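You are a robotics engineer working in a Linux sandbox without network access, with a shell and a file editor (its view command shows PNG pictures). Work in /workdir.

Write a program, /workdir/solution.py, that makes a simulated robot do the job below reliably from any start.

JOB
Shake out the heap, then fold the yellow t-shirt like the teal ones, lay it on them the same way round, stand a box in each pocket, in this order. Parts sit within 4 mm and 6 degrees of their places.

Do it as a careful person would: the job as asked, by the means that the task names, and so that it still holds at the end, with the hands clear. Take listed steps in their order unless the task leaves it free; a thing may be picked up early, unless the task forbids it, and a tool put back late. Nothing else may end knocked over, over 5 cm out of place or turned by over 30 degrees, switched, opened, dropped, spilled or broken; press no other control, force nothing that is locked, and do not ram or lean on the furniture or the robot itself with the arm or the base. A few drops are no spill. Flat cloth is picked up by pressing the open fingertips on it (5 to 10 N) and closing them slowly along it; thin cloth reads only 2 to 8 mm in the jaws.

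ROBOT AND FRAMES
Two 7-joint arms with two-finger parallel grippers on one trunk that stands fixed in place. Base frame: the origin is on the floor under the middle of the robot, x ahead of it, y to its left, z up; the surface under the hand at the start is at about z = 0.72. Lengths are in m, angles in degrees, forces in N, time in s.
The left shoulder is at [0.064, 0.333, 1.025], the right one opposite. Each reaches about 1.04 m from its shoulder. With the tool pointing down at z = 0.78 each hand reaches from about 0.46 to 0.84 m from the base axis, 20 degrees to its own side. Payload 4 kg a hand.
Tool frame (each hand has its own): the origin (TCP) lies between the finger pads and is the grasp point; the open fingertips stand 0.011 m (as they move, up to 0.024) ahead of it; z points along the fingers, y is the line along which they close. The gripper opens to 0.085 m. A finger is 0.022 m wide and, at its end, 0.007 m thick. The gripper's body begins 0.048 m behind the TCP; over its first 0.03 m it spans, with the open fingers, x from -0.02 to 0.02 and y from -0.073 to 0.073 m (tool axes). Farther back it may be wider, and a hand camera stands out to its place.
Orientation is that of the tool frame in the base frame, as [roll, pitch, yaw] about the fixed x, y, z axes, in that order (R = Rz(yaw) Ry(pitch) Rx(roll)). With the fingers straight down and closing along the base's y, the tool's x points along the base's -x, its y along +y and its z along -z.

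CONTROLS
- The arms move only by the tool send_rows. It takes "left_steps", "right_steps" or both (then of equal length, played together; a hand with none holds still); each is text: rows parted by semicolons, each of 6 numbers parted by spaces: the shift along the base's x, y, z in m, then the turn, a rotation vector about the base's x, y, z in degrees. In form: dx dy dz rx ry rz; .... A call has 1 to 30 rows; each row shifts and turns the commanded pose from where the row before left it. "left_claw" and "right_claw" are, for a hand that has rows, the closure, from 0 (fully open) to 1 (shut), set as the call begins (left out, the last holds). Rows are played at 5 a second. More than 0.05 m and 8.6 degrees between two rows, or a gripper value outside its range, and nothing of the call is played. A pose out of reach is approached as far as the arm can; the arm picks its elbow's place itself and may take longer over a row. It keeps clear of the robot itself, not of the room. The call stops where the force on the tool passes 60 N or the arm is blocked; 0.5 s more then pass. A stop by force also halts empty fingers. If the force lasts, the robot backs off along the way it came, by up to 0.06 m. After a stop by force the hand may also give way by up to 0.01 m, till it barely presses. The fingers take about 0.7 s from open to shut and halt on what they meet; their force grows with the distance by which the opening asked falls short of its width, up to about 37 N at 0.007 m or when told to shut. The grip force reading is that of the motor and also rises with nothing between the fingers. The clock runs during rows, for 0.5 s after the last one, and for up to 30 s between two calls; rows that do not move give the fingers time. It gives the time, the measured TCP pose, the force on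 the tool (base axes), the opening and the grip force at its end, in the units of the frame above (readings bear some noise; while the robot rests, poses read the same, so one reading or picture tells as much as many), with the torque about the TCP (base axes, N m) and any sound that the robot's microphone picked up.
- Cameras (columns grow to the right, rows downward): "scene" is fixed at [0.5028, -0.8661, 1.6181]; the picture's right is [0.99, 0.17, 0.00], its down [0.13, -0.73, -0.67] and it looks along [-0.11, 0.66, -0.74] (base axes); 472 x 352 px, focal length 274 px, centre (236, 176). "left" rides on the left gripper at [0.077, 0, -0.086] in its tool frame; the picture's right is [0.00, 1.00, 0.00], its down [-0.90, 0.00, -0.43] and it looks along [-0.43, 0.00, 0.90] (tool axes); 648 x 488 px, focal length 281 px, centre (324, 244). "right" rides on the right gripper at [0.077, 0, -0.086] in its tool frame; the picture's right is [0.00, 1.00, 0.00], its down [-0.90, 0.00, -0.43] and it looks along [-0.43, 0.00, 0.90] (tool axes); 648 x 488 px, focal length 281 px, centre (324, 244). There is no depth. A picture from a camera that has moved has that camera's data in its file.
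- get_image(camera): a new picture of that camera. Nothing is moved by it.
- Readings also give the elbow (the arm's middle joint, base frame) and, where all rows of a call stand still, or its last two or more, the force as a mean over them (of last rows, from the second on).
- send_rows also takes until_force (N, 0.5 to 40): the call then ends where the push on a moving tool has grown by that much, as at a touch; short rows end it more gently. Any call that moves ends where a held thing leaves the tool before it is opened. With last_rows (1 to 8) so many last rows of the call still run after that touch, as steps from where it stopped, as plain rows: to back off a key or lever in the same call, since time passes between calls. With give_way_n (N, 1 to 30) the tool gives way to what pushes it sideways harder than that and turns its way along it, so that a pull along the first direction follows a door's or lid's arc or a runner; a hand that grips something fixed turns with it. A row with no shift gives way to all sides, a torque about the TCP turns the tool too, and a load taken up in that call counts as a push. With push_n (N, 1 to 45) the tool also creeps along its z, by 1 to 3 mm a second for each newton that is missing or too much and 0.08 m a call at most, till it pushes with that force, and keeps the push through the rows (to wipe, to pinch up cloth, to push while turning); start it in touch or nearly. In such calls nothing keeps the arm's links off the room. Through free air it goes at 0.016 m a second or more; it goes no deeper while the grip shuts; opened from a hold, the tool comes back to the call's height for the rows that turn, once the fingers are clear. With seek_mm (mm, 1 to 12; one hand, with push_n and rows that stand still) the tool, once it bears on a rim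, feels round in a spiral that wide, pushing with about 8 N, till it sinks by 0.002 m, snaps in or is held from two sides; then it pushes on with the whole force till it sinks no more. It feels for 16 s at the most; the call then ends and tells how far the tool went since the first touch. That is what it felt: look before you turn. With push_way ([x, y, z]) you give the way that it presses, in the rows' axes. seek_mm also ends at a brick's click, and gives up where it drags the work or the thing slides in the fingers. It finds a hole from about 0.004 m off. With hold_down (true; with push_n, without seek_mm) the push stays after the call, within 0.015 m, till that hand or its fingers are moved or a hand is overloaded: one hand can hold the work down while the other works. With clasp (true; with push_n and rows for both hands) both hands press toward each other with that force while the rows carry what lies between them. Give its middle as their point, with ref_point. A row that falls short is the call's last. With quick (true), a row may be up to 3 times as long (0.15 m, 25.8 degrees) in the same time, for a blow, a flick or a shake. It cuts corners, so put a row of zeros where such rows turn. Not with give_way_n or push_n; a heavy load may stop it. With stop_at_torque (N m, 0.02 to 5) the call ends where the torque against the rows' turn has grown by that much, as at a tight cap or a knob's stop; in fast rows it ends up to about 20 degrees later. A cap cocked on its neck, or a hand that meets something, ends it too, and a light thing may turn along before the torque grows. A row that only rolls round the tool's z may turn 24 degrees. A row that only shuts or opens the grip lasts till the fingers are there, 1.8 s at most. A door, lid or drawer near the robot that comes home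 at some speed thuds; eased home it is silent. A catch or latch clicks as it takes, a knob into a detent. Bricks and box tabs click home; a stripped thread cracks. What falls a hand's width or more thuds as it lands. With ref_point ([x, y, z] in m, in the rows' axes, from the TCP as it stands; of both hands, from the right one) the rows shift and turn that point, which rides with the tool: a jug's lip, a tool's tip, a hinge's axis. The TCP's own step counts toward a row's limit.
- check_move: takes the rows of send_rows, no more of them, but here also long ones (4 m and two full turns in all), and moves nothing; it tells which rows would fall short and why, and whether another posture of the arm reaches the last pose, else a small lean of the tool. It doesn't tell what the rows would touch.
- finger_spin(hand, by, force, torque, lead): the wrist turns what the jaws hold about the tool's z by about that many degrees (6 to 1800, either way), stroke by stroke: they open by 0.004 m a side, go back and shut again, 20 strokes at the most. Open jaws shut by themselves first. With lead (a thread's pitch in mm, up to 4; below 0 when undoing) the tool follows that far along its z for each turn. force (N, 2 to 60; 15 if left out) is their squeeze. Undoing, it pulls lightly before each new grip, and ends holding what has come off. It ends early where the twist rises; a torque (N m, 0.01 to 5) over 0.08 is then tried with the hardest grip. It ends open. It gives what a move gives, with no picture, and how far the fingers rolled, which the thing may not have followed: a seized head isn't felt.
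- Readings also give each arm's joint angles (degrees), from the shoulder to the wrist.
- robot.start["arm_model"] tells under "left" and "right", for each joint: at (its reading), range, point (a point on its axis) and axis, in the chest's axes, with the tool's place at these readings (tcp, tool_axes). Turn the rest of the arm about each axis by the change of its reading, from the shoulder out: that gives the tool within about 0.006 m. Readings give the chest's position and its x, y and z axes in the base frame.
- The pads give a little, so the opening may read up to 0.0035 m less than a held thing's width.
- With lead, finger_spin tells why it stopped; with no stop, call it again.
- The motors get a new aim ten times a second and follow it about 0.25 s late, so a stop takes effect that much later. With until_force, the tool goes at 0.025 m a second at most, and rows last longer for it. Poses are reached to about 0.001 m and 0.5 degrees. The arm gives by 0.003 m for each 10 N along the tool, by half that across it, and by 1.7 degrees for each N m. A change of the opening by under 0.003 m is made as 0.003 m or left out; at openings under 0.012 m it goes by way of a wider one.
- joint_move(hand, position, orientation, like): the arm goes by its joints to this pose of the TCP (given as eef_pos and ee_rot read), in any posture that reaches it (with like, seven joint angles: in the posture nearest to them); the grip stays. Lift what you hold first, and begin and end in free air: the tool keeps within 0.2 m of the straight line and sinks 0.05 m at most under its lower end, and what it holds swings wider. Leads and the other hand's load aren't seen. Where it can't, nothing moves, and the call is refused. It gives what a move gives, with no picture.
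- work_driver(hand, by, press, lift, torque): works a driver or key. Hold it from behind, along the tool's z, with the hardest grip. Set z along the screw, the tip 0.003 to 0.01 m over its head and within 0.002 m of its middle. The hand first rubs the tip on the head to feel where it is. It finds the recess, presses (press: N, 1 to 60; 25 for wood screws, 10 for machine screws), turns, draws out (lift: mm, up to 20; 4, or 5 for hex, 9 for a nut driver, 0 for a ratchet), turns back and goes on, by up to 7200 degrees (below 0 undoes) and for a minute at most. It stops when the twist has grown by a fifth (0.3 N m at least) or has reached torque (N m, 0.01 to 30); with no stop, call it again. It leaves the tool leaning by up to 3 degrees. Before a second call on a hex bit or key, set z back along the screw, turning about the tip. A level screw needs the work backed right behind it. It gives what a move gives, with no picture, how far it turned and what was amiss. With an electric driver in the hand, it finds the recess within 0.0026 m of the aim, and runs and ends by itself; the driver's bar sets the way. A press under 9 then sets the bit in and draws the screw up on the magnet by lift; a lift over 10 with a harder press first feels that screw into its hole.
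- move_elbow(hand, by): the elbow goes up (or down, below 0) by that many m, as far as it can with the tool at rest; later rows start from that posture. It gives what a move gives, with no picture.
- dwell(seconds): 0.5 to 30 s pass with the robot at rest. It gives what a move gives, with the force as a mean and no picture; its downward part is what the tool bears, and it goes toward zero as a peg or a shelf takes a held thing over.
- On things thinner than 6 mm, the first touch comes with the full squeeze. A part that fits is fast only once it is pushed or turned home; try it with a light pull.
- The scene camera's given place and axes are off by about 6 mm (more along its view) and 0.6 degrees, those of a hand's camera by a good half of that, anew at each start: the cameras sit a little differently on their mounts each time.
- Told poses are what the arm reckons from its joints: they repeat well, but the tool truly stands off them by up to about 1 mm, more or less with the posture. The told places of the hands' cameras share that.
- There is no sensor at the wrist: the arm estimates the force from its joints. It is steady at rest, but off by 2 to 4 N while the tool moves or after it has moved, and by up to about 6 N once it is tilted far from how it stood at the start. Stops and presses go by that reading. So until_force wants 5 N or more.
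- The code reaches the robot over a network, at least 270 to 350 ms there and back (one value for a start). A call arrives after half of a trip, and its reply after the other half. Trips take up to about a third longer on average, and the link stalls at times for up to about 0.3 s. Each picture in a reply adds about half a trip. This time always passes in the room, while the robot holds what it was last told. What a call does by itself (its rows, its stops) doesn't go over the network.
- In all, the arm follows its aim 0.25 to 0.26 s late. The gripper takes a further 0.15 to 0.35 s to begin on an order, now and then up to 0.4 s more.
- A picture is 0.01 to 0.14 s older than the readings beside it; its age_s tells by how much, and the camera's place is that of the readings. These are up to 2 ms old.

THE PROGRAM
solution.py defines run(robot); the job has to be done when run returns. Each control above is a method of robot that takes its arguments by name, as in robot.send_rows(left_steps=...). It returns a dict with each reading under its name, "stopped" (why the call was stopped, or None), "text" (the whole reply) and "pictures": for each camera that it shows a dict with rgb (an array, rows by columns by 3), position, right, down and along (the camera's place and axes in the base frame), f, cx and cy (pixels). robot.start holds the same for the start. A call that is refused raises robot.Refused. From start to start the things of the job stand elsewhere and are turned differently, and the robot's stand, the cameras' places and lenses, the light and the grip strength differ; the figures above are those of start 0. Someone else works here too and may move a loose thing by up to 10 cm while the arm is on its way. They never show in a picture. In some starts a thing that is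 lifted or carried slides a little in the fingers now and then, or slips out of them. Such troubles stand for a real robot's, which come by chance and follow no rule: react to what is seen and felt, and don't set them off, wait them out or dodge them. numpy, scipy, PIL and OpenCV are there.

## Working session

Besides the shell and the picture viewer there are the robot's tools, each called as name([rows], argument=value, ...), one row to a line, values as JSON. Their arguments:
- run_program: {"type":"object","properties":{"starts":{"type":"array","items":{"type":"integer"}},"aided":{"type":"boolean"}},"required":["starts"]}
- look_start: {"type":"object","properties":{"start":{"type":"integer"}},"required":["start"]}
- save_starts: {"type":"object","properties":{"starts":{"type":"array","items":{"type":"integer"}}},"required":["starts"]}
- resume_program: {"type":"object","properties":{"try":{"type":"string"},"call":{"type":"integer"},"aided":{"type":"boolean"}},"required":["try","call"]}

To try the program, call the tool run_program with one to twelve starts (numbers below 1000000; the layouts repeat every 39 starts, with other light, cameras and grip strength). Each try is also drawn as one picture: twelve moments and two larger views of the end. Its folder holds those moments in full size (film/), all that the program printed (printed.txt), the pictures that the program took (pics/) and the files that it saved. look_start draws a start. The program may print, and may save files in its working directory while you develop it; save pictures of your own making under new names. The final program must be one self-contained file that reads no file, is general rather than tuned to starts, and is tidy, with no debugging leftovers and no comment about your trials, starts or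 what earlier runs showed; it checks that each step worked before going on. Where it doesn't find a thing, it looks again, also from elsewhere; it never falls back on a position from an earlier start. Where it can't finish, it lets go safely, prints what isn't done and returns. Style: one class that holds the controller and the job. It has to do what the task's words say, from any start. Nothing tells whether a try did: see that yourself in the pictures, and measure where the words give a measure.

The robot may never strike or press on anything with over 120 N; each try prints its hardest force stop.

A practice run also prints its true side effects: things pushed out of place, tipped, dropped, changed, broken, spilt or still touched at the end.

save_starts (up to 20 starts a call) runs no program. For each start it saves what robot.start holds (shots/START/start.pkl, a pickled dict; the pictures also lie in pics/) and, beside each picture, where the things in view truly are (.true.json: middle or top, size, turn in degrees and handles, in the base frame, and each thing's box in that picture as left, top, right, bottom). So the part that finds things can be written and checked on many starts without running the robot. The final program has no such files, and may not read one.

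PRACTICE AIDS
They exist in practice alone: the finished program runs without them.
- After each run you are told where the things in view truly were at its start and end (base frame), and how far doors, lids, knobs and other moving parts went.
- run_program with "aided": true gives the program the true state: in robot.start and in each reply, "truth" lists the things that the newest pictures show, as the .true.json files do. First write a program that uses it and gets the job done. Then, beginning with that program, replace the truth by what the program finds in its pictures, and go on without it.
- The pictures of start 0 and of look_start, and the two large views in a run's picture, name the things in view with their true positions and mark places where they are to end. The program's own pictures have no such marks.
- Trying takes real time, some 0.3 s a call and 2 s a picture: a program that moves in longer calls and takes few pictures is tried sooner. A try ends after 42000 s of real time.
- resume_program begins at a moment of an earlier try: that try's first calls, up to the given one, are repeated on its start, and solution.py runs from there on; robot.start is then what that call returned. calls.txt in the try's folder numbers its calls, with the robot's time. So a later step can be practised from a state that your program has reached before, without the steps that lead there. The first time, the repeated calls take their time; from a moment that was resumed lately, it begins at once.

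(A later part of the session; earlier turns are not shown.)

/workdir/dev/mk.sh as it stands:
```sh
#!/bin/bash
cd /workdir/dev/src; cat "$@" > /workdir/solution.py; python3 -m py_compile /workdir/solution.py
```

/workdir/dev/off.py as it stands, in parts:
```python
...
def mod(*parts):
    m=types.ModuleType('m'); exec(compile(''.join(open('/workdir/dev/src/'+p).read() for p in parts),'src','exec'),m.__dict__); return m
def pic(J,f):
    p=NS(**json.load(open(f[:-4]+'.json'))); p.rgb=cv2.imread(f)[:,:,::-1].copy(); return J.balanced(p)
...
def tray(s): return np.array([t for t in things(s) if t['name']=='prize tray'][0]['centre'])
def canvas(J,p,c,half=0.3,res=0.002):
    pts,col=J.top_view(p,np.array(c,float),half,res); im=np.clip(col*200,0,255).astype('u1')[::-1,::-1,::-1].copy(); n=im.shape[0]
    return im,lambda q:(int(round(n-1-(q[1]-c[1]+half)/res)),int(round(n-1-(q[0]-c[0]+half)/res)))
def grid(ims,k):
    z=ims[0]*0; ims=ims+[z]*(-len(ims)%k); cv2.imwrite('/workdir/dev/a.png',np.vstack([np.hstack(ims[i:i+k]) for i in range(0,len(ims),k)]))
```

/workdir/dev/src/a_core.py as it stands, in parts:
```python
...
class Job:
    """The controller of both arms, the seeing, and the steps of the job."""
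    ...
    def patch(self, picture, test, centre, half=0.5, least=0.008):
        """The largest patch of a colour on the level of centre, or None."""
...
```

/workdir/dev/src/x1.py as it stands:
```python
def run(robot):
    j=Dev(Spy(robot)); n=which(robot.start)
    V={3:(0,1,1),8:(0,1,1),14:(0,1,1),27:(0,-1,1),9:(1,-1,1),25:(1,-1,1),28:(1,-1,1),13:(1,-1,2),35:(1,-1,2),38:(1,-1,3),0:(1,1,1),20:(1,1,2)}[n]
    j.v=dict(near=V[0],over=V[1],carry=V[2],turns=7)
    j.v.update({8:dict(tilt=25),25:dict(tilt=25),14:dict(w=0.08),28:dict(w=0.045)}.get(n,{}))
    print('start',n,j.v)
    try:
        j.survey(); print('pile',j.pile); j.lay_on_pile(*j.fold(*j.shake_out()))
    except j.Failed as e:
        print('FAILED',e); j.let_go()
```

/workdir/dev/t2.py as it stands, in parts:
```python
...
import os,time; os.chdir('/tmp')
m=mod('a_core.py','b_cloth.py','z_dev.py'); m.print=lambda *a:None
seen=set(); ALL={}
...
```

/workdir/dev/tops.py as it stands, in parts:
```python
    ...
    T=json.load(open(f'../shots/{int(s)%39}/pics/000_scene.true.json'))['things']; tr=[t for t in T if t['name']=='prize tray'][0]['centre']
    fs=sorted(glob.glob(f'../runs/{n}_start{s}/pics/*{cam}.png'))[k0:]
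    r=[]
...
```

run_program(starts=[3,8,14,27,9,25,28,13,35,38,0,20], aided=true)

```text
start 3: the program ran to its end; ended at 248 s after 84 calls; force stops 0; side effects: none; picture: runs/010_start3/film.png
truly, at the start (base frame, m): yellow t-shirt middle [0.764, 0.536, 0.752], its own corners (two of the hem, then the upper outer ends) [[0.767, 0.457, 0.721], [0.76, 0.529, 0.721], [0.863, 0.584, 0.721], [0.686, 0.482, 0.721]], the middle of its top edge [0.788, 0.62, 0.725], 21% lying open; wafer cube box middle [0.338, -0.485, 0.757], turned 3.0 degrees; wafer cube box middle [0.446, -0.479, 0.757], turned -89.0 degrees; wafer cube box middle [0.509, -0.524, 0.757], turned 10.0 degrees; wafer cube box middle [0.619, -0.462, 0.757], turned 24.0 degrees; wafer cube box middle [0.653, -0.537, 0.755], turned -118.0 degrees; cubes board middle [0.506, -0.478, 0.723], turned -89.0 degrees; prize tray middle [0.51, -0.28, 0.733], turned -90.0 degrees; folded teal t-shirt middle [0.567, -0.278, 0.755], turned -90.0 degrees; folded teal t-shirt middle [0.57, -0.282, 0.734], turned -90.0 degrees; near empty carton flap middle [0.829, -0.184, 1.004], turned to 212.0 degrees (shut 0.0, open 190.0)
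truly, at the end (base frame, m): yellow t-shirt middle [0.564, 0.171, 0.738], its own corners (two of the hem, then the upper outer ends) [[0.5, 0.101, 0.736], [0.591, 0.064, 0.727], [0.501, -0.029, 0.721], [0.53, 0.409, 0.724]], the middle of its top edge [0.576, 0.177, 0.748], 31% lying open; wafer cube box middle [0.338, -0.485, 0.757], turned 3.0 degrees; wafer cube box middle [0.446, -0.479, 0.757], turned -89.0 degrees; wafer cube box middle [0.509, -0.524, 0.757], turned 10.0 degrees; wafer cube box middle [0.619, -0.462, 0.757], turned 24.0 degrees; wafer cube box middle [0.653, -0.537, 0.755], turned -118.0 degrees; barcode reader power key middle [0.38, 0.562, 0.763], slid to -0.0 (shut 0.0, open 0.002); barcode reader clear key middle [0.366, 0.538, 0.763], slid to -0.0 (shut 0.0, open 0.002); barcode reader middle [0.39, 0.54, 0.742], turned -30.0 degrees; prize tray middle [0.51, -0.28, 0.733], turned -90.0 degrees; folded teal t-shirt middle [0.567, -0.278, 0.755], turned -90.0 degrees; orange wafer pack middle [0.402, 0.738, 0.752], turned 3.0 degrees; folded teal t-shirt middle [0.57, -0.282, 0.734], turned -90.0 degrees; chocolate wafer pack middle [0.4, 0.74, 0.731], turned -2.0 degrees; strawberry wafer pack middle [0.57, 0.685, 0.731], turned -86.0 degrees; near empty carton flap middle [0.829, -0.184, 1.004], turned to 212.0 degrees (shut 0.0, open 190.0)
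truly, parts that move: near empty carton flap turns from 0 (shut) to 190 (open) degrees: 212 at the start, 212 to 212 on the way, 212 at the end; barcode reader power key slides from 0 (shut) to 2 (open) mm: -0 at the start, -0 to -0 on the way, -0 at the end; barcode reader clear key slides from 0 (shut) to 2 (open) mm: -0 at the start, -0 to -0 on the way, -0 at the end

start 8: the program ran to its end; ended at 251 s after 85 calls; force stops 0; side effects: none; picture: runs/010_start8/film.png
truly, at the start (base frame, m): yellow t-shirt middle [0.707, 0.553, 0.752], its own corners (two of the hem, then the upper outer ends) [[0.698, 0.474, 0.721], [0.703, 0.547, 0.721], [0.813, 0.585, 0.721], [0.622, 0.512, 0.721]], the middle of its top edge [0.744, 0.632, 0.725], 21% lying open; wafer cube box middle [0.324, -0.475, 0.757], turned -92.0 degrees; wafer cube box middle [0.39, -0.475, 0.757], turned -90.0 degrees; wafer cube box middle [0.439, -0.497, 0.757], turned -99.0 degrees; wafer cube box middle [0.546, -0.457, 0.757], turned 30.0 degrees; wafer cube box middle [0.584, -0.537, 0.755], turned -59.0 degrees; cubes board middle [0.45, -0.475, 0.723], turned -90.0 degrees; folded teal t-shirt middle [0.517, -0.278, 0.755], turned -90.0 degrees; folded teal t-shirt middle [0.52, -0.282, 0.734], turned -90.0 degrees; prize tray middle [0.46, -0.28, 0.733], turned -90.0 degrees; strawberry wafer multipack middle [0.801, -0.506, 0.977], turned 87.0 degrees; pandan wafer multipack middle [0.801, -0.509, 0.889], turned 87.0 degrees; left full carton flap middle [0.534, -0.805, 1.122], turned to 243.0 degrees (shut 0.0, open 190.0); near empty carton flap middle [0.779, -0.185, 1.004], turned to 212.0 degrees (shut 0.0, open 190.0); strawberry wafer multipack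 middle [0.867, -0.508, 0.977], turned 87.0 degrees; pandan wafer multipack middle [0.788, -0.72, 0.889], turned 87.0 degrees
truly, at the end (base frame, m): yellow t-shirt middle [0.528, 0.206, 0.738], its own corners (two of the hem, then the upper outer ends) [[0.516, 0.02, 0.721], [0.468, 0.158, 0.723], [0.499, 0.403, 0.743], [0.571, 0.105, 0.721]], the middle of its top edge [0.489, 0.243, 0.733], 31% lying open; wafer cube box middle [0.324, -0.475, 0.757], turned -92.0 degrees; wafer cube box middle [0.39, -0.475, 0.757], turned -90.0 degrees; wafer cube box middle [0.439, -0.497, 0.757], turned -99.0 degrees; wafer cube box middle [0.546, -0.457, 0.757], turned 30.0 degrees; wafer cube box middle [0.584, -0.537, 0.755], turned -59.0 degrees; barcode reader power key middle [0.33, 0.562, 0.763], slid to -0.0 (shut 0.0, open 0.002); barcode reader clear key middle [0.316, 0.538, 0.763], slid to -0.0 (shut 0.0, open 0.002); folded teal t-shirt middle [0.517, -0.278, 0.755], turned -90.0 degrees; barcode reader middle [0.34, 0.54, 0.742], turned -30.0 degrees; prize tray middle [0.46, -0.28, 0.733], turned -90.0 degrees; folded teal t-shirt middle [0.52, -0.282, 0.734], turned -90.0 degrees; orange wafer pack middle [0.352, 0.738, 0.752], turned 3.0 degrees; strawberry wafer pack middle [0.52, 0.685, 0.731], turned -86.0 degrees; near empty carton flap middle [0.779, -0.185, 1.004], turned to 212.0 degrees (shut 0.0, open 190.0); chocolate wafer pack middle [0.35, 0.74, 0.731], turned -2.0 degrees
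truly, parts that move: left full carton flap turns from 0 (shut) to 190 (open) degrees: 243 at the start, 243 to 243 on the way, 243 at the end; near empty carton flap turns from 0 (shut) to 190 (open) degrees: 212 at the start, 212 to 212 on the way, 212 at the end; barcode reader power key slides from 0 (shut) to 2 (open) mm: -0 at the start, -0 to -0 on the way, -0 at the end; barcode reader clear key slides from 0 (shut) to 2 (open) mm: -0 at the start, -0 to -0 on the way, -0 at the end

start 14: the program ran to its end; ended at 184 s after 66 calls; force stops 0; side effects: none; picture: runs/010_start14/film.png
truly, at the start (base frame, m): yellow t-shirt middle [0.763, 0.504, 0.752], its own corners (two of the hem, then the upper outer ends) [[0.784, 0.427, 0.721], [0.762, 0.496, 0.721], [0.849, 0.573, 0.721], [0.7, 0.434, 0.721]], the middle of its top edge [0.768, 0.591, 0.725], 21% lying open; wafer cube box middle [0.346, -0.555, 0.757], turned 138.0 degrees; wafer cube box middle [0.418, -0.533, 0.757], turned -78.0 degrees; wafer cube box middle [0.554, -0.573, 0.757], turned -93.0 degrees; wafer cube box middle [0.576, -0.494, 0.757], turned 90.0 degrees; wafer cube box middle [0.638, -0.525, 0.757], turned -90.0 degrees; cubes board middle [0.5, -0.525, 0.723], turned -90.0 degrees; folded teal t-shirt middle [0.567, -0.328, 0.755], turned -90.0 degrees; prize tray middle [0.51, -0.33, 0.733], turned -90.0 degrees; folded teal t-shirt middle [0.57, -0.332, 0.734], turned -90.0 degrees
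truly, at the end (base frame, m): yellow t-shirt middle [0.425, 0.101, 0.735], its own corners (two of the hem, then the upper outer ends) [[0.329, 0.118, 0.735], [0.323, 0.128, 0.736], [0.428, 0.091, 0.748], [0.424, 0.052, 0.73]], the middle of its top edge [0.323, 0.093, 0.738], 24% lying open; wafer cube box middle [0.346, -0.555, 0.757], turned 138.0 degrees; wafer cube box middle [0.418, -0.533, 0.757], turned -78.0 degrees; wafer cube box middle [0.554, -0.573, 0.757], turned -93.0 degrees; wafer cube box middle [0.576, -0.494, 0.757], turned 90.0 degrees; wafer cube box middle [0.638, -0.525, 0.757], turned -90.0 degrees; barcode reader power key middle [0.38, 0.512, 0.763], slid to -0.0 (shut 0.0, open 0.002); barcode reader clear key middle [0.366, 0.488, 0.763], slid to -0.0 (shut 0.0, open 0.002); barcode reader middle [0.39, 0.49, 0.742], turned -30.0 degrees; prize tray middle [0.51, -0.33, 0.733], turned -90.0 degrees; folded teal t-shirt middle [0.567, -0.328, 0.755], turned -90.0 degrees; orange wafer pack middle [0.402, 0.688, 0.752], turned 3.0 degrees; folded teal t-shirt middle [0.57, -0.332, 0.734], turned -90.0 degrees; chocolate wafer pack middle [0.4, 0.69, 0.731], turned -2.0 degrees; strawberry wafer pack middle [0.57, 0.635, 0.731], turned -86.0 degrees; cubes board middle [0.5, -0.525, 0.723], turned -90.0 degrees
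truly, parts that move: near empty carton flap turns from 0 (shut) to 190 (open) degrees: 212 at the start, 212 to 212 on the way, 212 at the end; barcode reader clear key slides from 0 (shut) to 2 (open) mm: -0 at the start, -0 to -0 on the way, -0 at the end; barcode reader power key slides from 0 (shut) to 2 (open) mm: -0 at the start, -0 to -0 on the way, -0 at the end

start 27: the program ran to its end; ended at 208 s after 80 calls; force stops 0; side effects: none; picture: runs/010_start27/film.png
truly, at the start (base frame, m): yellow t-shirt middle [0.74, 0.522, 0.752], its own corners (two of the hem, then the upper outer ends) [[0.748, 0.443, 0.721], [0.737, 0.516, 0.721], [0.836, 0.577, 0.721], [0.665, 0.464, 0.721]], the middle of its top edge [0.758, 0.608, 0.725], 21% lying open; wafer cube box middle [0.373, -0.514, 0.757], turned 22.0 degrees; wafer cube box middle [0.447, -0.506, 0.757], turned 69.0 degrees; wafer cube box middle [0.514, -0.494, 0.757], turned -20.0 degrees; wafer cube box middle [0.571, -0.503, 0.757], turned -99.0 degrees; wafer cube box middle [0.563, -0.57, 0.754], turned 179.0 degrees; cubes board middle [0.499, -0.494, 0.723], turned -97.0 degrees; folded teal t-shirt middle [0.567, -0.278, 0.755], turned -90.0 degrees; prize tray middle [0.51, -0.28, 0.733], turned -90.0 degrees; folded teal t-shirt middle [0.57, -0.282, 0.734], turned -90.0 degrees; strawberry wafer multipack middle [0.851, -0.506, 0.977], turned 87.0 degrees; pandan wafer multipack middle [0.851, -0.508, 0.889], turned 87.0 degrees; near empty carton flap middle [0.829, -0.184, 1.004], turned to 212.0 degrees (shut 0.0, open 190.0)
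truly, at the end (base frame, m): yellow t-shirt middle [0.709, 0.164, 0.734], its own corners (two of the hem, then the upper outer ends) [[0.854, 0.189, 0.722], [0.828, 0.238, 0.733], [0.672, 0.149, 0.734], [0.718, 0.158, 0.736]], the middle of its top edge [0.794, 0.159, 0.722], 27% lying open; wafer cube box middle [0.373, -0.514, 0.757], turned 22.0 degrees; wafer cube box middle [0.447, -0.506, 0.757], turned 69.0 degrees; wafer cube box middle [0.514, -0.494, 0.757], turned -20.0 degrees; wafer cube box middle [0.571, -0.503, 0.757], turned -99.0 degrees; wafer cube box middle [0.563, -0.57, 0.754], turned 179.0 degrees; barcode reader power key middle [0.38, 0.562, 0.763], slid to -0.0 (shut 0.0, open 0.002); barcode reader clear key middle [0.366, 0.538, 0.763], slid to -0.0 (shut 0.0, open 0.002); barcode reader middle [0.39, 0.54, 0.742], turned -30.0 degrees; prize tray middle [0.51, -0.28, 0.733], turned -90.0 degrees; folded teal t-shirt middle [0.567, -0.278, 0.755], turned -90.0 degrees; orange wafer pack middle [0.402, 0.738, 0.752], turned 3.0 degrees; folded teal t-shirt middle [0.57, -0.282, 0.734], turned -90.0 degrees; chocolate wafer pack middle [0.4, 0.74, 0.731], turned -2.0 degrees; strawberry wafer pack middle [0.57, 0.685, 0.731], turned -86.0 degrees; near empty carton flap middle [0.829, -0.184, 1.004], turned to 212.0 degrees (shut 0.0, open 190.0)
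truly, parts that move: near empty carton flap turns from 0 (shut) to 190 (open) degrees: 212 at the start, 212 to 212 on the way, 212 at the end; barcode reader clear key slides from 0 (shut) to 2 (open) mm: -0 at the start, -0 to -0 on the way, -0 at the end; barcode reader power key slides from 0 (shut) to 2 (open) mm: -0 at the start, -0 to -0 on the way, -0 at the end

start 9: the program ran to its end; ended at 247 s after 88 calls; force stops 0; side effects: none; picture: runs/010_start9/film.png
truly, at the start (base frame, m): yellow t-shirt middle [0.73, 0.542, 0.752], its own corners (two of the hem, then the upper outer ends) [[0.747, 0.465, 0.721], [0.728, 0.535, 0.721], [0.82, 0.607, 0.721], [0.663, 0.476, 0.721]], the middle of its top edge [0.74, 0.629, 0.725], 20% lying open; wafer cube box middle [0.332, -0.483, 0.757], turned 173.0 degrees; wafer cube box middle [0.403, -0.505, 0.757], turned -86.0 degrees; wafer cube box middle [0.469, -0.5, 0.757], turned -84.0 degrees; wafer cube box middle [0.528, -0.503, 0.757], turned 75.0 degrees; wafer cube box middle [0.601, -0.491, 0.757], turned -86.0 degrees; left full carton flap middle [0.534, -0.805, 1.122], turned to 243.0 degrees (shut 0.0, open 190.0); cubes board middle [0.463, -0.501, 0.723], turned -86.0 degrees; near empty carton flap middle [0.779, -0.185, 1.004], turned to 212.0 degrees (shut 0.0, open 190.0); pandan wafer multipack middle [0.801, -0.509, 0.889], turned 87.0 degrees; pandan wafer multipack middle [0.788, -0.72, 0.889], turned 87.0 degrees; folded teal t-shirt middle [0.517, -0.278, 0.755], turned -90.0 degrees; folded teal t-shirt middle [0.52, -0.282, 0.734], turned -90.0 degrees; prize tray middle [0.46, -0.28, 0.733], turned -90.0 degrees; blue crate middle [0.926, -0.661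, 1.022], turned -93.0 degrees
truly, at the end (base frame, m): yellow t-shirt middle [0.594, 0.18, 0.727], its own corners (two of the hem, then the upper outer ends) [[0.671, -0.093, 0.725], [0.461, 0.079, 0.725], [0.555, 0.386, 0.729], [0.438, 0.127, 0.729]], the middle of its top edge [0.576, 0.346, 0.726], 55% lying open; wafer cube box middle [0.332, -0.483, 0.757], turned 173.0 degrees; wafer cube box middle [0.403, -0.505, 0.757], turned -86.0 degrees; wafer cube box middle [0.469, -0.5, 0.757], turned -84.0 degrees; wafer cube box middle [0.528, -0.503, 0.757], turned 75.0 degrees; wafer cube box middle [0.601, -0.491, 0.757], turned -86.0 degrees; barcode reader power key middle [0.33, 0.562, 0.763], slid to -0.0 (shut 0.0, open 0.002); barcode reader clear key middle [0.316, 0.538, 0.763], slid to -0.0 (shut 0.0, open 0.002); folded teal t-shirt middle [0.517, -0.278, 0.755], turned -90.0 degrees; barcode reader middle [0.34, 0.54, 0.742], turned -30.0 degrees; prize tray middle [0.46, -0.28, 0.733], turned -90.0 degrees; folded teal t-shirt middle [0.52, -0.282, 0.734], turned -90.0 degrees; orange wafer pack middle [0.352, 0.738, 0.752], turned 3.0 degrees; strawberry wafer pack middle [0.52, 0.685, 0.731], turned -86.0 degrees; near empty carton flap middle [0.779, -0.185, 1.004], turned to 212.0 degrees (shut 0.0, open 190.0); chocolate wafer pack middle [0.35, 0.74, 0.731], turned -2.0 degrees
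truly, parts that move: left full carton flap turns from 0 (shut) to 190 (open) degrees: 243 at the start, 243 to 243 on the way, 243 at the end; near empty carton flap turns from 0 (shut) to 190 (open) degrees: 212 at the start, 212 to 212 on the way, 212 at the end; barcode reader power key slides from 0 (shut) to 2 (open) mm: -0 at the start, -0 to -0 on the way, -0 at the end; barcode reader clear key slides from 0 (shut) to 2 (open) mm: -0 at the start, -0 to -0 on the way, -0 at the end

start 25: the program ran to its end; ended at 250 s after 88 calls; force stops 0; side effects: none; picture: runs/010_start25/film.png
truly, at the start (base frame, m): yellow t-shirt middle [0.751, 0.5, 0.752], its own corners (two of the hem, then the upper outer ends) [[0.741, 0.422, 0.721], [0.746, 0.494, 0.721], [0.856, 0.531, 0.721], [0.665, 0.46, 0.721]], the middle of its top edge [0.788, 0.579, 0.725], 21% lying open; wafer cube box middle [0.353, -0.501, 0.757], turned -39.0 degrees; wafer cube box middle [0.42, -0.57, 0.757], turned 135.0 degrees; wafer cube box middle [0.654, -0.52, 0.757], turned 174.0 degrees; wafer cube box middle [0.559, -0.535, 0.757], turned -96.0 degrees; wafer cube box middle [0.63, -0.585, 0.757], turned 77.0 degrees; cubes board middle [0.487, -0.531, 0.723], turned -94.0 degrees; prize tray middle [0.51, -0.33, 0.733], turned -90.0 degrees; folded teal t-shirt middle [0.567, -0.328, 0.755], turned -90.0 degrees; folded teal t-shirt middle [0.57, -0.332, 0.734], turned -90.0 degrees; strawberry wafer multipack middle [0.851, -0.556, 0.977], turned 87.0 degrees
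truly, at the end (base frame, m): yellow t-shirt middle [0.626, 0.148, 0.728], its own corners (two of the hem, then the upper outer ends) [[0.494, 0.04, 0.722], [0.703, -0.124, 0.722], [0.457, 0.106, 0.726], [0.646, 0.321, 0.721]], the middle of its top edge [0.606, 0.315, 0.73], 53% lying open; wafer cube box middle [0.353, -0.501, 0.757], turned -39.0 degrees; wafer cube box middle [0.42, -0.57, 0.757], turned 135.0 degrees; wafer cube box middle [0.654, -0.52, 0.757], turned 174.0 degrees; wafer cube box middle [0.559, -0.535, 0.757], turned -96.0 degrees; wafer cube box middle [0.63, -0.585, 0.757], turned 77.0 degrees; barcode reader power key middle [0.38, 0.512, 0.763], slid to -0.0 (shut 0.0, open 0.002); barcode reader clear key middle [0.366, 0.488, 0.763], slid to -0.0 (shut 0.0, open 0.002); barcode reader middle [0.39, 0.49, 0.742], turned -30.0 degrees; prize tray middle [0.51, -0.33, 0.733], turned -90.0 degrees; folded teal t-shirt middle [0.567, -0.328, 0.755], turned -90.0 degrees; orange wafer pack middle [0.402, 0.688, 0.752], turned 3.0 degrees; folded teal t-shirt middle [0.57, -0.332, 0.734], turned -90.0 degrees; chocolate wafer pack middle [0.4, 0.69, 0.731], turned -2.0 degrees; strawberry wafer pack middle [0.57, 0.635, 0.731], turned -86.0 degrees; cubes board middle [0.487, -0.531, 0.723], turned -94.0 degrees
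truly, parts that move: near empty carton flap turns from 0 (shut) to 190 (open) degrees: 212 at the start, 212 to 212 on the way, 212 at the end; barcode reader clear key slides from 0 (shut) to 2 (open) mm: -0 at the start, -0 to -0 on the way, -0 at the end; barcode reader power key slides from 0 (shut) to 2 (open) mm: -0 at the start, -0 to -0 on the way, -0 at the end

start 28: the program ran to its end; ended at 246 s after 88 calls; force stops 0; side effects: none; picture: runs/010_start28/film.png
truly, at the start (base frame, m): yellow t-shirt middle [0.766, 0.524, 0.752], its own corners (two of the hem, then the upper outer ends) [[0.799, 0.452, 0.721], [0.766, 0.517, 0.721], [0.84, 0.606, 0.721], [0.715, 0.445, 0.721]], the middle of its top edge [0.757, 0.611, 0.725], 21% lying open; wafer cube box middle [0.374, -0.475, 0.757], turned -92.0 degrees; wafer cube box middle [0.44, -0.507, 0.757], turned 176.0 degrees; wafer cube box middle [0.506, -0.475, 0.757], turned -88.0 degrees; wafer cube box middle [0.651, -0.449, 0.757], turned -121.0 degrees; wafer cube box middle [0.663, -0.516, 0.757], turned 3.0 degrees; folded teal t-shirt middle [0.567, -0.278, 0.755], turned -90.0 degrees; folded teal t-shirt middle [0.57, -0.282, 0.734], turned -90.0 degrees; cubes board middle [0.5, -0.475, 0.723], turned -90.0 degrees; prize tray middle [0.51, -0.28, 0.733], turned -90.0 degrees; strawberry wafer multipack middle [0.851, -0.506, 0.977], turned 87.0 degrees; near empty carton flap middle [0.829, -0.184, 1.004], turned to 212.0 degrees (shut 0.0, open 190.0); pandan wafer multipack middle [0.851, -0.508, 0.889], turned 87.0 degrees; strawberry wafer multipack middle [0.917, -0.508, 0.977], turned 87.0 degrees
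truly, at the end (base frame, m): yellow t-shirt middle [0.669, 0.157, 0.729], its own corners (two of the hem, then the upper outer ends) [[0.753, -0.066, 0.727], [0.503, 0.075, 0.723], [0.622, 0.317, 0.734], [0.57, 0.142, 0.737]], the middle of its top edge [0.746, 0.314, 0.725], 44% lying open; wafer cube box middle [0.374, -0.475, 0.757], turned -92.0 degrees; wafer cube box middle [0.44, -0.507, 0.757], turned 176.0 degrees; wafer cube box middle [0.506, -0.475, 0.757], turned -88.0 degrees; wafer cube box middle [0.651, -0.449, 0.757], turned -121.0 degrees; wafer cube box middle [0.663, -0.516, 0.757], turned 3.0 degrees; barcode reader power key middle [0.38, 0.562, 0.763], slid to -0.0 (shut 0.0, open 0.002); barcode reader clear key middle [0.366, 0.538, 0.763], slid to -0.0 (shut 0.0, open 0.002); barcode reader middle [0.39, 0.54, 0.742], turned -30.0 degrees; prize tray middle [0.51, -0.28, 0.733], turned -90.0 degrees; folded teal t-shirt middle [0.567, -0.278, 0.755], turned -90.0 degrees; orange wafer pack middle [0.402, 0.738, 0.752], turned 3.0 degrees; folded teal t-shirt middle [0.57, -0.282, 0.734], turned -90.0 degrees; chocolate wafer pack middle [0.4, 0.74, 0.731], turned -2.0 degrees; strawberry wafer pack middle [0.57, 0.685, 0.731], turned -86.0 degrees; near empty carton flap middle [0.829, -0.184, 1.004], turned to 212.0 degrees (shut 0.0, open 190.0)
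truly, parts that move: near empty carton flap turns from 0 (shut) to 190 (open) degrees: 212 at the start, 212 to 212 on the way, 212 at the end; barcode reader power key slides from 0 (shut) to 2 (open) mm: -0 at the start, -0 to -0 on the way, -0 at the end; barcode reader clear key slides from 0 (shut) to 2 (open) mm: -0 at the start, -0 to -0 on the way, -0 at the end

start 13: the program ran to its end; ended at 252 s after 88 calls; force stops 0; side effects: none; picture: runs/010_start13/film.png
truly, at the start (base frame, m): yellow t-shirt middle [0.721, 0.595, 0.752], its own corners (two of the hem, then the upper outer ends) [[0.752, 0.521, 0.721], [0.72, 0.587, 0.721], [0.798, 0.674, 0.721], [0.667, 0.517, 0.721]], the middle of its top edge [0.715, 0.682, 0.725], 21% lying open; wafer cube box middle [0.261, -0.519, 0.737], turned -21.0 degrees; wafer cube box middle [0.387, -0.472, 0.757], turned -70.0 degrees; wafer cube box middle [0.456, -0.425, 0.757], turned -88.0 degrees; wafer cube box middle [0.516, -0.447, 0.757], turned 49.0 degrees; wafer cube box middle [0.613, -0.474, 0.757], turned 109.0 degrees; left full carton flap middle [0.534, -0.755, 1.122], turned to 243.0 degrees (shut 0.0, open 190.0); near empty carton flap middle [0.779, -0.134, 1.004], turned to 212.0 degrees (shut 0.0, open 190.0); cubes board middle [0.45, -0.425, 0.723], turned -90.0 degrees; strawberry wafer multipack middle [0.801, -0.456, 0.977], turned 87.0 degrees; pandan wafer multipack middle [0.801, -0.458, 0.889], turned 87.0 degrees; folded teal t-shirt middle [0.517, -0.228, 0.755], turned -90.0 degrees; strawberry wafer multipack middle [0.867, -0.458, 0.977], turned 87.0 degrees; pandan wafer multipack middle [0.788, -0.67, 0.889], turned 87.0 degrees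; folded teal t-shirt middle [0.52, -0.232, 0.734], turned -90.0 degrees; prize tray middle [0.46, -0.23, 0.733], turned -90.0 degrees
truly, at the end (base frame, m): yellow t-shirt middle [0.593, 0.22, 0.727], its own corners (two of the hem, then the upper outer ends) [[0.66, -0.063, 0.734], [0.528, 0.195, 0.737], [0.619, 0.445, 0.723], [0.395, 0.148, 0.73]], the middle of its top edge [0.523, 0.372, 0.722], 57% lying open; wafer cube box middle [0.261, -0.519, 0.737], turned -21.0 degrees; wafer cube box middle [0.387, -0.472, 0.757], turned -70.0 degrees; wafer cube box middle [0.456, -0.425, 0.757], turned -88.0 degrees; wafer cube box middle [0.516, -0.447, 0.757], turned 49.0 degrees; wafer cube box middle [0.613, -0.474, 0.757], turned 109.0 degrees; barcode reader power key middle [0.33, 0.612, 0.763], slid to -0.0 (shut 0.0, open 0.002); barcode reader clear key middle [0.316, 0.588, 0.763], slid to -0.0 (shut 0.0, open 0.002); folded teal t-shirt middle [0.517, -0.228, 0.755], turned -90.0 degrees; barcode reader middle [0.34, 0.59, 0.742], turned -30.0 degrees; prize tray middle [0.46, -0.23, 0.733], turned -90.0 degrees; folded teal t-shirt middle [0.52, -0.232, 0.734], turned -90.0 degrees; orange wafer pack middle [0.352, 0.788, 0.752], turned 3.0 degrees; strawberry wafer pack middle [0.52, 0.735, 0.731], turned -86.0 degrees; near empty carton flap middle [0.783, -0.137, 1.005], turned to 210.9 degrees (shut 0.0, open 190.0); chocolate wafer pack middle [0.35, 0.79, 0.731], turned -2.0 degrees
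truly, parts that move: left full carton flap turns from 0 (shut) to 190 (open) degrees: 243 at the start, 243 to 243 on the way, 243 at the end; near empty carton flap turns from 0 (shut) to 190 (open) degrees: 212 at the start, 193 to 212 on the way, 210.9 at the end; barcode reader power key slides from 0 (shut) to 2 (open) mm: -0 at the start, -0 to -0 on the way, -0 at the end; barcode reader clear key slides from 0 (shut) to 2 (open) mm: -0 at the start, -0 to -0 on the way, -0 at the end

start 35: the program ran to its end; ended at 258 s after 94 calls; force stops 1, the hardest at 64 N; side effects: none; picture: runs/010_start35/film.png
truly, at the start (base frame, m): yellow t-shirt middle [0.701, 0.558, 0.752], its own corners (two of the hem, then the upper outer ends) [[0.708, 0.478, 0.721], [0.698, 0.551, 0.721], [0.798, 0.61, 0.721], [0.626, 0.5, 0.721]], the middle of its top edge [0.721, 0.642, 0.725], 20% lying open; wafer cube box middle [0.287, -0.512, 0.757], turned 139.0 degrees; wafer cube box middle [0.438, -0.447, 0.757], turned 140.0 degrees; wafer cube box middle [0.455, -0.518, 0.757], turned 93.0 degrees; wafer cube box middle [0.518, -0.449, 0.757], turned 125.0 degrees; wafer cube box middle [0.632, -0.521, 0.755], turned -179.0 degrees; left full carton flap middle [0.534, -0.805, 1.122], turned to 243.0 degrees (shut 0.0, open 190.0); cubes board middle [0.45, -0.475, 0.723], turned -90.0 degrees; pandan wafer multipack middle [0.801, -0.509, 0.889], turned 87.0 degrees; near empty carton flap middle [0.779, -0.185, 1.004], turned to 212.0 degrees (shut 0.0, open 190.0); pandan wafer multipack middle [0.788, -0.72, 0.889], turned 87.0 degrees; strawberry wafer multipack middle [0.867, -0.508, 0.977], turned 87.0 degrees; folded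 teal t-shirt middle [0.517, -0.278, 0.755], turned -90.0 degrees; folded teal t-shirt middle [0.52, -0.282, 0.734], turned -90.0 degrees; pandan wafer multipack middle [0.854, -0.726, 0.889], turned 87.0 degrees; prize tray middle [0.46, -0.28, 0.733], turned -90.0 degrees
truly, at the end (base frame, m): yellow t-shirt middle [0.496, 0.093, 0.737], its own corners (two of the hem, then the upper outer ends) [[0.528, 0.17, 0.749], [0.456, 0.172, 0.735], [0.468, -0.003, 0.746], [0.507, 0.006, 0.732]], the middle of its top edge [0.497, -0.015, 0.722], 29% lying open; wafer cube box middle [0.287, -0.512, 0.757], turned 139.0 degrees; wafer cube box middle [0.438, -0.447, 0.757], turned 140.0 degrees; wafer cube box middle [0.455, -0.518, 0.757], turned 93.0 degrees; wafer cube box middle [0.518, -0.449, 0.757], turned 125.0 degrees; wafer cube box middle [0.632, -0.521, 0.755], turned -179.0 degrees; near empty carton flap middle [0.78, -0.185, 1.002], turned to 214.6 degrees (shut 0.0, open 190.0); barcode reader middle [0.34, 0.54, 0.742], turned -30.0 degrees; barcode reader clear key middle [0.316, 0.538, 0.763], slid to -0.0 (shut 0.0, open 0.002); folded teal t-shirt middle [0.517, -0.278, 0.755], turned -90.0 degrees; folded teal t-shirt middle [0.52, -0.282, 0.734], turned -90.0 degrees; barcode reader power key middle [0.33, 0.562, 0.763], slid to -0.0 (shut 0.0, open 0.002); prize tray middle [0.46, -0.28, 0.733], turned -90.0 degrees
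truly, parts that move: left full carton flap turns from 0 (shut) to 190 (open) degrees: 243 at the start, 243 to 243 on the way, 243 at the end; near empty carton flap turns from 0 (shut) to 190 (open) degrees: 212 at the start, 212 to 214.6 on the way, 214.6 at the end; barcode reader power key slides from 0 (shut) to 2 (open) mm: -0 at the start, -0 to -0 on the way, -0 at the end; barcode reader clear key slides from 0 (shut) to 2 (open) mm: -0 at the start, -0 to -0 on the way, -0 at the end; rear empty carton flap turns from 0 (shut) to 190 (open) degrees: 252 at the start, 252 to 252 on the way, 252 at the end

start 38: the program ran to its end; ended at 263 s after 99 calls; force stops 0; side effects: empty carton front flap was changed; picture: runs/010_start38/film.png
truly, at the start (base frame, m): yellow t-shirt middle [0.702, 0.532, 0.752], its own corners (two of the hem, then the upper outer ends) [[0.694, 0.453, 0.721], [0.698, 0.526, 0.721], [0.808, 0.566, 0.721], [0.618, 0.49, 0.721]], the middle of its top edge [0.738, 0.612, 0.725], 21% lying open; wafer cube box middle [0.324, -0.475, 0.757], turned -92.0 degrees; wafer cube box middle [0.423, -0.504, 0.757], turned -50.0 degrees; wafer cube box middle [0.503, -0.46, 0.757], turned -176.0 degrees; wafer cube box middle [0.522, -0.541, 0.755], turned 126.0 degrees; wafer cube box middle [0.621, -0.536, 0.755], turned -71.0 degrees; folded teal t-shirt middle [0.517, -0.278, 0.755], turned -90.0 degrees; cubes board middle [0.45, -0.475, 0.723], turned -90.0 degrees; folded teal t-shirt middle [0.52, -0.282, 0.734], turned -90.0 degrees; prize tray middle [0.46, -0.28, 0.733], turned -90.0 degrees; strawberry wafer multipack middle [0.801, -0.506, 0.977], turned 87.0 degrees; near empty carton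 flap middle [0.779, -0.185, 1.004], turned to 212.0 degrees (shut 0.0, open 190.0); pandan wafer multipack middle [0.801, -0.509, 0.889], turned 87.0 degrees; left full carton flap middle [0.534, -0.805, 1.122], turned to 243.0 degrees (shut 0.0, open 190.0)
truly, at the end (base frame, m): yellow t-shirt middle [0.5, 0.198, 0.753], its own corners (two of the hem, then the upper outer ends) [[0.495, 0.129, 0.729], [0.535, 0.151, 0.723], [0.459, 0.177, 0.751], [0.432, 0.267, 0.733]], the middle of its top edge [0.553, 0.174, 0.721], 17% lying open; wafer cube box middle [0.324, -0.475, 0.757], turned -92.0 degrees; wafer cube box middle [0.423, -0.504, 0.757], turned -50.0 degrees; wafer cube box middle [0.503, -0.46, 0.757], turned -176.0 degrees; wafer cube box middle [0.522, -0.541, 0.755], turned 126.0 degrees; wafer cube box middle [0.621, -0.536, 0.755], turned -71.0 degrees; folded teal t-shirt middle [0.517, -0.278, 0.755], turned -90.0 degrees; prize tray middle [0.46, -0.28, 0.733], turned -90.0 degrees; folded teal t-shirt middle [0.52, -0.282, 0.734], turned -90.0 degrees; near empty carton flap middle [0.784, -0.184, 0.997], turned to 222.7 degrees (shut 0.0, open 190.0); cubes board middle [0.45, -0.475, 0.723], turned -90.0 degrees
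truly, parts that move: near empty carton flap turns from 0 (shut) to 190 (open) degrees: 212 at the start, 212 to 222.7 on the way, 222.7 at the end; left full carton flap turns from 0 (shut) to 190 (open) degrees: 243 at the start, 243 to 243 on the way, 243 at the end; barcode reader power key slides from 0 (shut) to 2 (open) mm: -0 at the start, -0 to -0 on the way, -0 at the end; barcode reader clear key slides from 0 (shut) to 2 (open) mm: -0 at the start, -0 to -0 on the way, -0 at the end; rear empty carton flap turns from 0 (shut) to 190 (open) degrees: 252 at the start, 252 to 252 on the way, 252 at the end; cardboard liner flap turns from 0 (shut) to 93 (open) degrees: 93 at the start, 93 to 93 on the way, 93 at the end

start 0: the program ran to its end; ended at 252 s after 85 calls; force stops 0; side effects: none; picture: runs/010_start0/film.png
truly, at the start (base frame, m): yellow t-shirt middle [0.706, 0.474, 0.752], its own corners (two of the hem, then the upper outer ends) [[0.708, 0.395, 0.721], [0.702, 0.467, 0.721], [0.806, 0.521, 0.721], [0.627, 0.421, 0.721]], the middle of its top edge [0.731, 0.558, 0.725], 21% lying open; wafer cube box middle [0.305, -0.511, 0.757], turned -38.0 degrees; wafer cube box middle [0.399, -0.571, 0.757], turned -81.0 degrees; wafer cube box middle [0.379, -0.502, 0.757], turned 174.0 degrees; wafer cube box middle [0.522, -0.525, 0.757], turned -92.0 degrees; wafer cube box middle [0.606, -0.588, 0.755], turned 49.0 degrees; strawberry wafer multipack middle [0.801, -0.556, 0.977], turned 87.0 degrees; cubes board middle [0.45, -0.525, 0.723], turned -90.0 degrees; pandan wafer multipack middle [0.801, -0.559, 0.889], turned 87.0 degrees; folded teal t-shirt middle [0.517, -0.328, 0.755], turned -90.0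 degrees; folded teal t-shirt middle [0.52, -0.332, 0.734], turned -90.0 degrees; strawberry wafer multipack middle [0.867, -0.558, 0.977], turned 87.0 degrees; strawberry wafer multipack middle [0.867, -0.565, 0.889], turned 87.0 degrees; prize tray middle [0.46, -0.33, 0.733], turned -90.0 degrees; pandan wafer multipack middle [0.788, -0.77, 0.889], turned 87.0 degrees; near empty carton flap middle [0.779, -0.235, 1.004], turned to 212.0 degrees (shut 0.0, open 190.0)
truly, at the end (base frame, m): yellow t-shirt middle [0.55, 0.067, 0.733], its own corners (two of the hem, then the upper outer ends) [[0.633, 0.304, 0.722], [0.475, 0.156, 0.738], [0.505, -0.123, 0.727], [0.567, 0.193, 0.721]], the middle of its top edge [0.434, 0.032, 0.724], 43% lying open; wafer cube box middle [0.305, -0.511, 0.757], turned -38.0 degrees; wafer cube box middle [0.399, -0.571, 0.757], turned -81.0 degrees; wafer cube box middle [0.379, -0.502, 0.757], turned 174.0 degrees; wafer cube box middle [0.522, -0.525, 0.757], turned -92.0 degrees; wafer cube box middle [0.606, -0.588, 0.755], turned 49.0 degrees; barcode reader power key middle [0.33, 0.512, 0.763], slid to -0.0 (shut 0.0, open 0.002); barcode reader clear key middle [0.316, 0.488, 0.763], slid to -0.0 (shut 0.0, open 0.002); folded teal t-shirt middle [0.517, -0.328, 0.755], turned -90.0 degrees; barcode reader middle [0.34, 0.49, 0.742], turned -30.0 degrees; prize tray middle [0.46, -0.33, 0.733], turned -90.0 degrees; folded teal t-shirt middle [0.52, -0.332, 0.734], turned -90.0 degrees; orange wafer pack middle [0.352, 0.688, 0.752], turned 3.0 degrees; strawberry wafer pack middle [0.52, 0.635, 0.731], turned -86.0 degrees; near empty carton flap middle [0.779, -0.235, 1.004], turned to 212.0 degrees (shut 0.0,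 open 190.0); chocolate wafer pack middle [0.35, 0.69, 0.731], turned -2.0 degrees
truly, parts that move: near empty carton flap turns from 0 (shut) to 190 (open) degrees: 212 at the start, 212 to 212 on the way, 212 at the end; barcode reader power key slides from 0 (shut) to 2 (open) mm: -0 at the start, -0 to -0 on the way, -0 at the end; barcode reader clear key slides from 0 (shut) to 2 (open) mm: -0 at the start, -0 to -0 on the way, -0 at the end

start 20: the program ran to its end; ended at 248 s after 85 calls; force stops 0; side effects: none; picture: runs/010_start20/film.png
truly, at the start (base frame, m): yellow t-shirt middle [0.704, 0.587, 0.752], its own corners (two of the hem, then the upper outer ends) [[0.726, 0.51, 0.721], [0.703, 0.58, 0.721], [0.79, 0.656, 0.721], [0.641, 0.517, 0.721]], the middle of its top edge [0.709, 0.674, 0.725], 21% lying open; wafer cube box middle [0.307, -0.487, 0.755], turned -140.0 degrees; wafer cube box middle [0.398, -0.488, 0.755], turned -121.0 degrees; wafer cube box middle [0.471, -0.423, 0.757], turned 95.0 degrees; wafer cube box middle [0.397, -0.405, 0.757], turned 36.0 degrees; wafer cube box middle [0.596, -0.452, 0.757], turned -54.0 degrees; cubes board middle [0.45, -0.425, 0.723], turned -90.0 degrees; folded teal t-shirt middle [0.517, -0.228, 0.755], turned -90.0 degrees; strawberry wafer multipack middle [0.801, -0.456, 0.977], turned 87.0 degrees; folded teal t-shirt middle [0.52, -0.232, 0.734], turned -90.0 degrees; prize tray middle [0.46, -0.23, 0.733], turned -90.0 degrees; pandan wafer multipack middle [0.801, -0.458, 0.889], turned 87.0 degrees; left full carton flap middle [0.534, -0.755, 1.122], turned to 243.0 degrees (shut 0.0, open 190.0); strawberry wafer multipack middle [0.867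, -0.458, 0.977], turned 87.0 degrees; near empty carton flap middle [0.779, -0.134, 1.004], turned to 212.0 degrees (shut 0.0, open 190.0)
truly, at the end (base frame, m): yellow t-shirt middle [0.535, 0.235, 0.735], its own corners (two of the hem, then the upper outer ends) [[0.477, 0.428, 0.722], [0.459, 0.265, 0.723], [0.511, 0.026, 0.721], [0.573, 0.366, 0.73]], the middle of its top edge [0.454, 0.156, 0.722], 36% lying open; wafer cube box middle [0.307, -0.487, 0.755], turned -140.0 degrees; wafer cube box middle [0.398, -0.488, 0.755], turned -121.0 degrees; wafer cube box middle [0.471, -0.423, 0.757], turned 95.0 degrees; wafer cube box middle [0.397, -0.405, 0.757], turned 36.0 degrees; wafer cube box middle [0.596, -0.452, 0.757], turned -54.0 degrees; barcode reader power key middle [0.33, 0.612, 0.763], slid to -0.0 (shut 0.0, open 0.002); barcode reader clear key middle [0.316, 0.588, 0.763], slid to -0.0 (shut 0.0, open 0.002); folded teal t-shirt middle [0.517, -0.228, 0.755], turned -90.0 degrees; barcode reader middle [0.34, 0.59, 0.742], turned -30.0 degrees; prize tray middle [0.46, -0.23, 0.733], turned -90.0 degrees; folded teal t-shirt middle [0.52, -0.232, 0.734], turned -90.0 degrees; orange wafer pack middle [0.352, 0.788, 0.752], turned 3.0 degrees; strawberry wafer pack middle [0.52, 0.735, 0.731], turned -86.0 degrees; near empty carton flap middle [0.779, -0.134, 1.004], turned to 212.0 degrees (shut 0.0, open 190.0); chocolate wafer pack middle [0.35, 0.79, 0.731], turned -2.0 degrees
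truly, parts that move: left full carton flap turns from 0 (shut) to 190 (open) degrees: 243 at the start, 243 to 243 on the way, 243 at the end; near empty carton flap turns from 0 (shut) to 190 (open) degrees: 212 at the start, 212 to 212 on the way, 212 at the end; barcode reader power key slides from 0 (shut) to 2 (open) mm: -0 at the start, -0 to -0 on the way, -0 at the end; barcode reader clear key slides from 0 (shut) to 2 (open) mm: -0 at the start, -0 to -0 on the way, -0 at the end
```

```bash
cd /workdir/dev
cat > seq.py <<'E'
from off import *
# seq.py run starts [first] [count] [res] [cam]
n=sys.argv[1]; S=sys.argv[2].split(','); k0=int(sys.argv[3]) if len(sys.argv)>3 else 1; k=int(sys.argv[4]) if len(sys.argv)>4 else 9
res=float(sys.argv[5]) if len(sys.argv)>5 else 0.003; cam=sys.argv[6] if len(sys.argv)>6 else 'left'
J=mod('a_core.py').Job(NS(start={})); ims=[]
for s in S:
    t=tray(int(s)); r=[]
    fs=sorted(glob.glob(f'../runs/{n}_start{s}/pics/*{cam}.png'))
    for f in (fs[k0:k0+k] if k0>=0 else fs[k0:][:k]):
        p=pic(J,f); sh=J.patch(p,J.is_yellow,np.array([t[0]+0.05,t[1]+0.5,0.722]),0.7)
        c=sh.centre if sh and (sh.area<0.055) else [t[0]+0.05,t[1]+0.44,0.722]
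        im,px=canvas(J,p,c,0.31,res); cv2.putText(im,s+' #'+f.split('/')[-1][:3],(2,12),0,0.45,(0,0,200),1); r.append(im)
    ims+=r+[r[0]*0]*(k-len(r))
grid(ims,k)
E
python3 seq.py 010 3,8,14,27,9,25 2 9; grep -v pic ../runs/010_start3/log.txt | cut -c1-170 | head -40
```

```text
start 3 {'near': 0, 'over': 1, 'carry': 1, 'turns': 7}
pile [ 0.55374171 -0.2768112   0.766     ]
#7 t=22 state last=None area=0.029 
#8 t=26 press | l [687, 479, 747, -149, 0, 0] F[1, -2, 7] gap 0.0360
#10 t=33 pinched | l [687, 478, 756, -149, 0, 0] F[1, 0, 0] gap 0.0053
#17 t=54 state last=drag area=0.050 
#18 t=59 press | l [573, 406, 749, -90, 0, 0] F[1, 0, 8] gap 0.0357 | r [633, 85, 747, 90, 0, 0] F[0, 0, 4] gap 0.0347
#20 t=66 pinched | l [572, 405, 756, -90, 0, 0] F[0, -2, -1] gap 0.0059 | r [633, 84, 756, 90, 0, 0] F[0, -1, 1] gap 0.0063
  #22 !! [] stopped in row 7 (right hand): the held thing left the tool; the commanded pose is now the measured one
#22 t=72 stretch | l [304, 352, 1143, -90, 0, 0] F[1, -1, 0] gap 0.0059 | r [305, -24, 1143, 90, 0, 0] F[1, -1, 0] gap 0.0000
the cloth slipped from the fingers
#29 t=88 state last=None area=0.018 
#30 t=94 press | l [519, 197, 747, 87, 0, 0] F[2, 2, 8] gap 0.0357
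#32 t=98 pinched | l [517, 196, 755, 87, 0, 0] F[1, -1, -1] gap 0.0084
#39 t=118 state last=drag area=0.052 
#40 t=123 press | l [546, 402, 746, -90, 1, 0] F[2, -1, 8] gap 0.0353 | r [474, 36, 747, 90, 0, 0] F[0, -1, 6] gap 0.0353
#42 t=130 pinched | l [545, 403, 755, -90, 0, 0] F[2, -1, 0] gap 0.0077 | r [473, 35, 756, 90, 0, 0] F[0, 0, 0] gap 0.0046
  #44 !! [] stopped in row 7 (left hand): the force on the tool changed by as much as was asked; the commanded pose now lies on the row's line, as far along as the tool g
#44 t=137 stretch | l [304, 373, 1144, -90, 0, 0] F[1, -2, 1] gap 0.0077 | r [304, -44, 1143, 90, 0, 0] F[-1, 1, 0] gap 0.0038
#46 t=141 span 0.375 wider 0.047 | l [304, 370, 1144, -90, 0, 0] F[1, -2, 0] gap 0.0077 | r [304, -42, 1143, 90, 0, 0] F[-1, 1, 1] gap 0.0038
#52 t=154 state last=tips area=0.066 
#53 t=158 press | l [532, 80, 745, -162, 0, 0] F[3, 1, 6] gap 0.0357
#55 t=161 pinched | l [532, 80, 755, -162, 0, 0] F[1, -1, 0] gap 0.0032
#62 t=182 state last=drag area=0.047 
#63 t=187 press | l [571, 392, 748, -90, 0, 0] F[2, 2, 8] gap 0.0357 | r [605, -7, 746, 90, 0, 0] F[0, 0, 3] gap 0.0353
#65 t=195 pinched | l [571, 392, 756, -90, 0, 0] F[2, -1, 0] gap 0.0056 | r [605, -7, 755, 90, 0, 0] F[0, 0, 0] gap 0.0038
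#67 t=202 stretch | l [304, 388, 1143, -90, 0, 0] F[1, -2, -1] gap 0.0056 | r [304, -63, 1144, 90, 0, 0] F[0, 1, 1] gap 0.0038
#69 t=206 span 0.401 wider 0.054 | l [303, 385, 1144, -90, 0, 0] F[2, -1, 1] gap 0.0056 | r [304, -60, 1144, 90, 0, 0] F[-1, 1, 1] gap 0.0038
#75 t=219 state last=tips area=0.089 
#76 t=223 press | l [449, 299, 745, 143, 0, 0] F[0, 0, 6] gap 0.0353
#78 t=227 pinched | l [448, 299, 756, 143, 0, 0] F[2, 0, 1] gap 0.0032
FAILED the shirt would not lie flat
```

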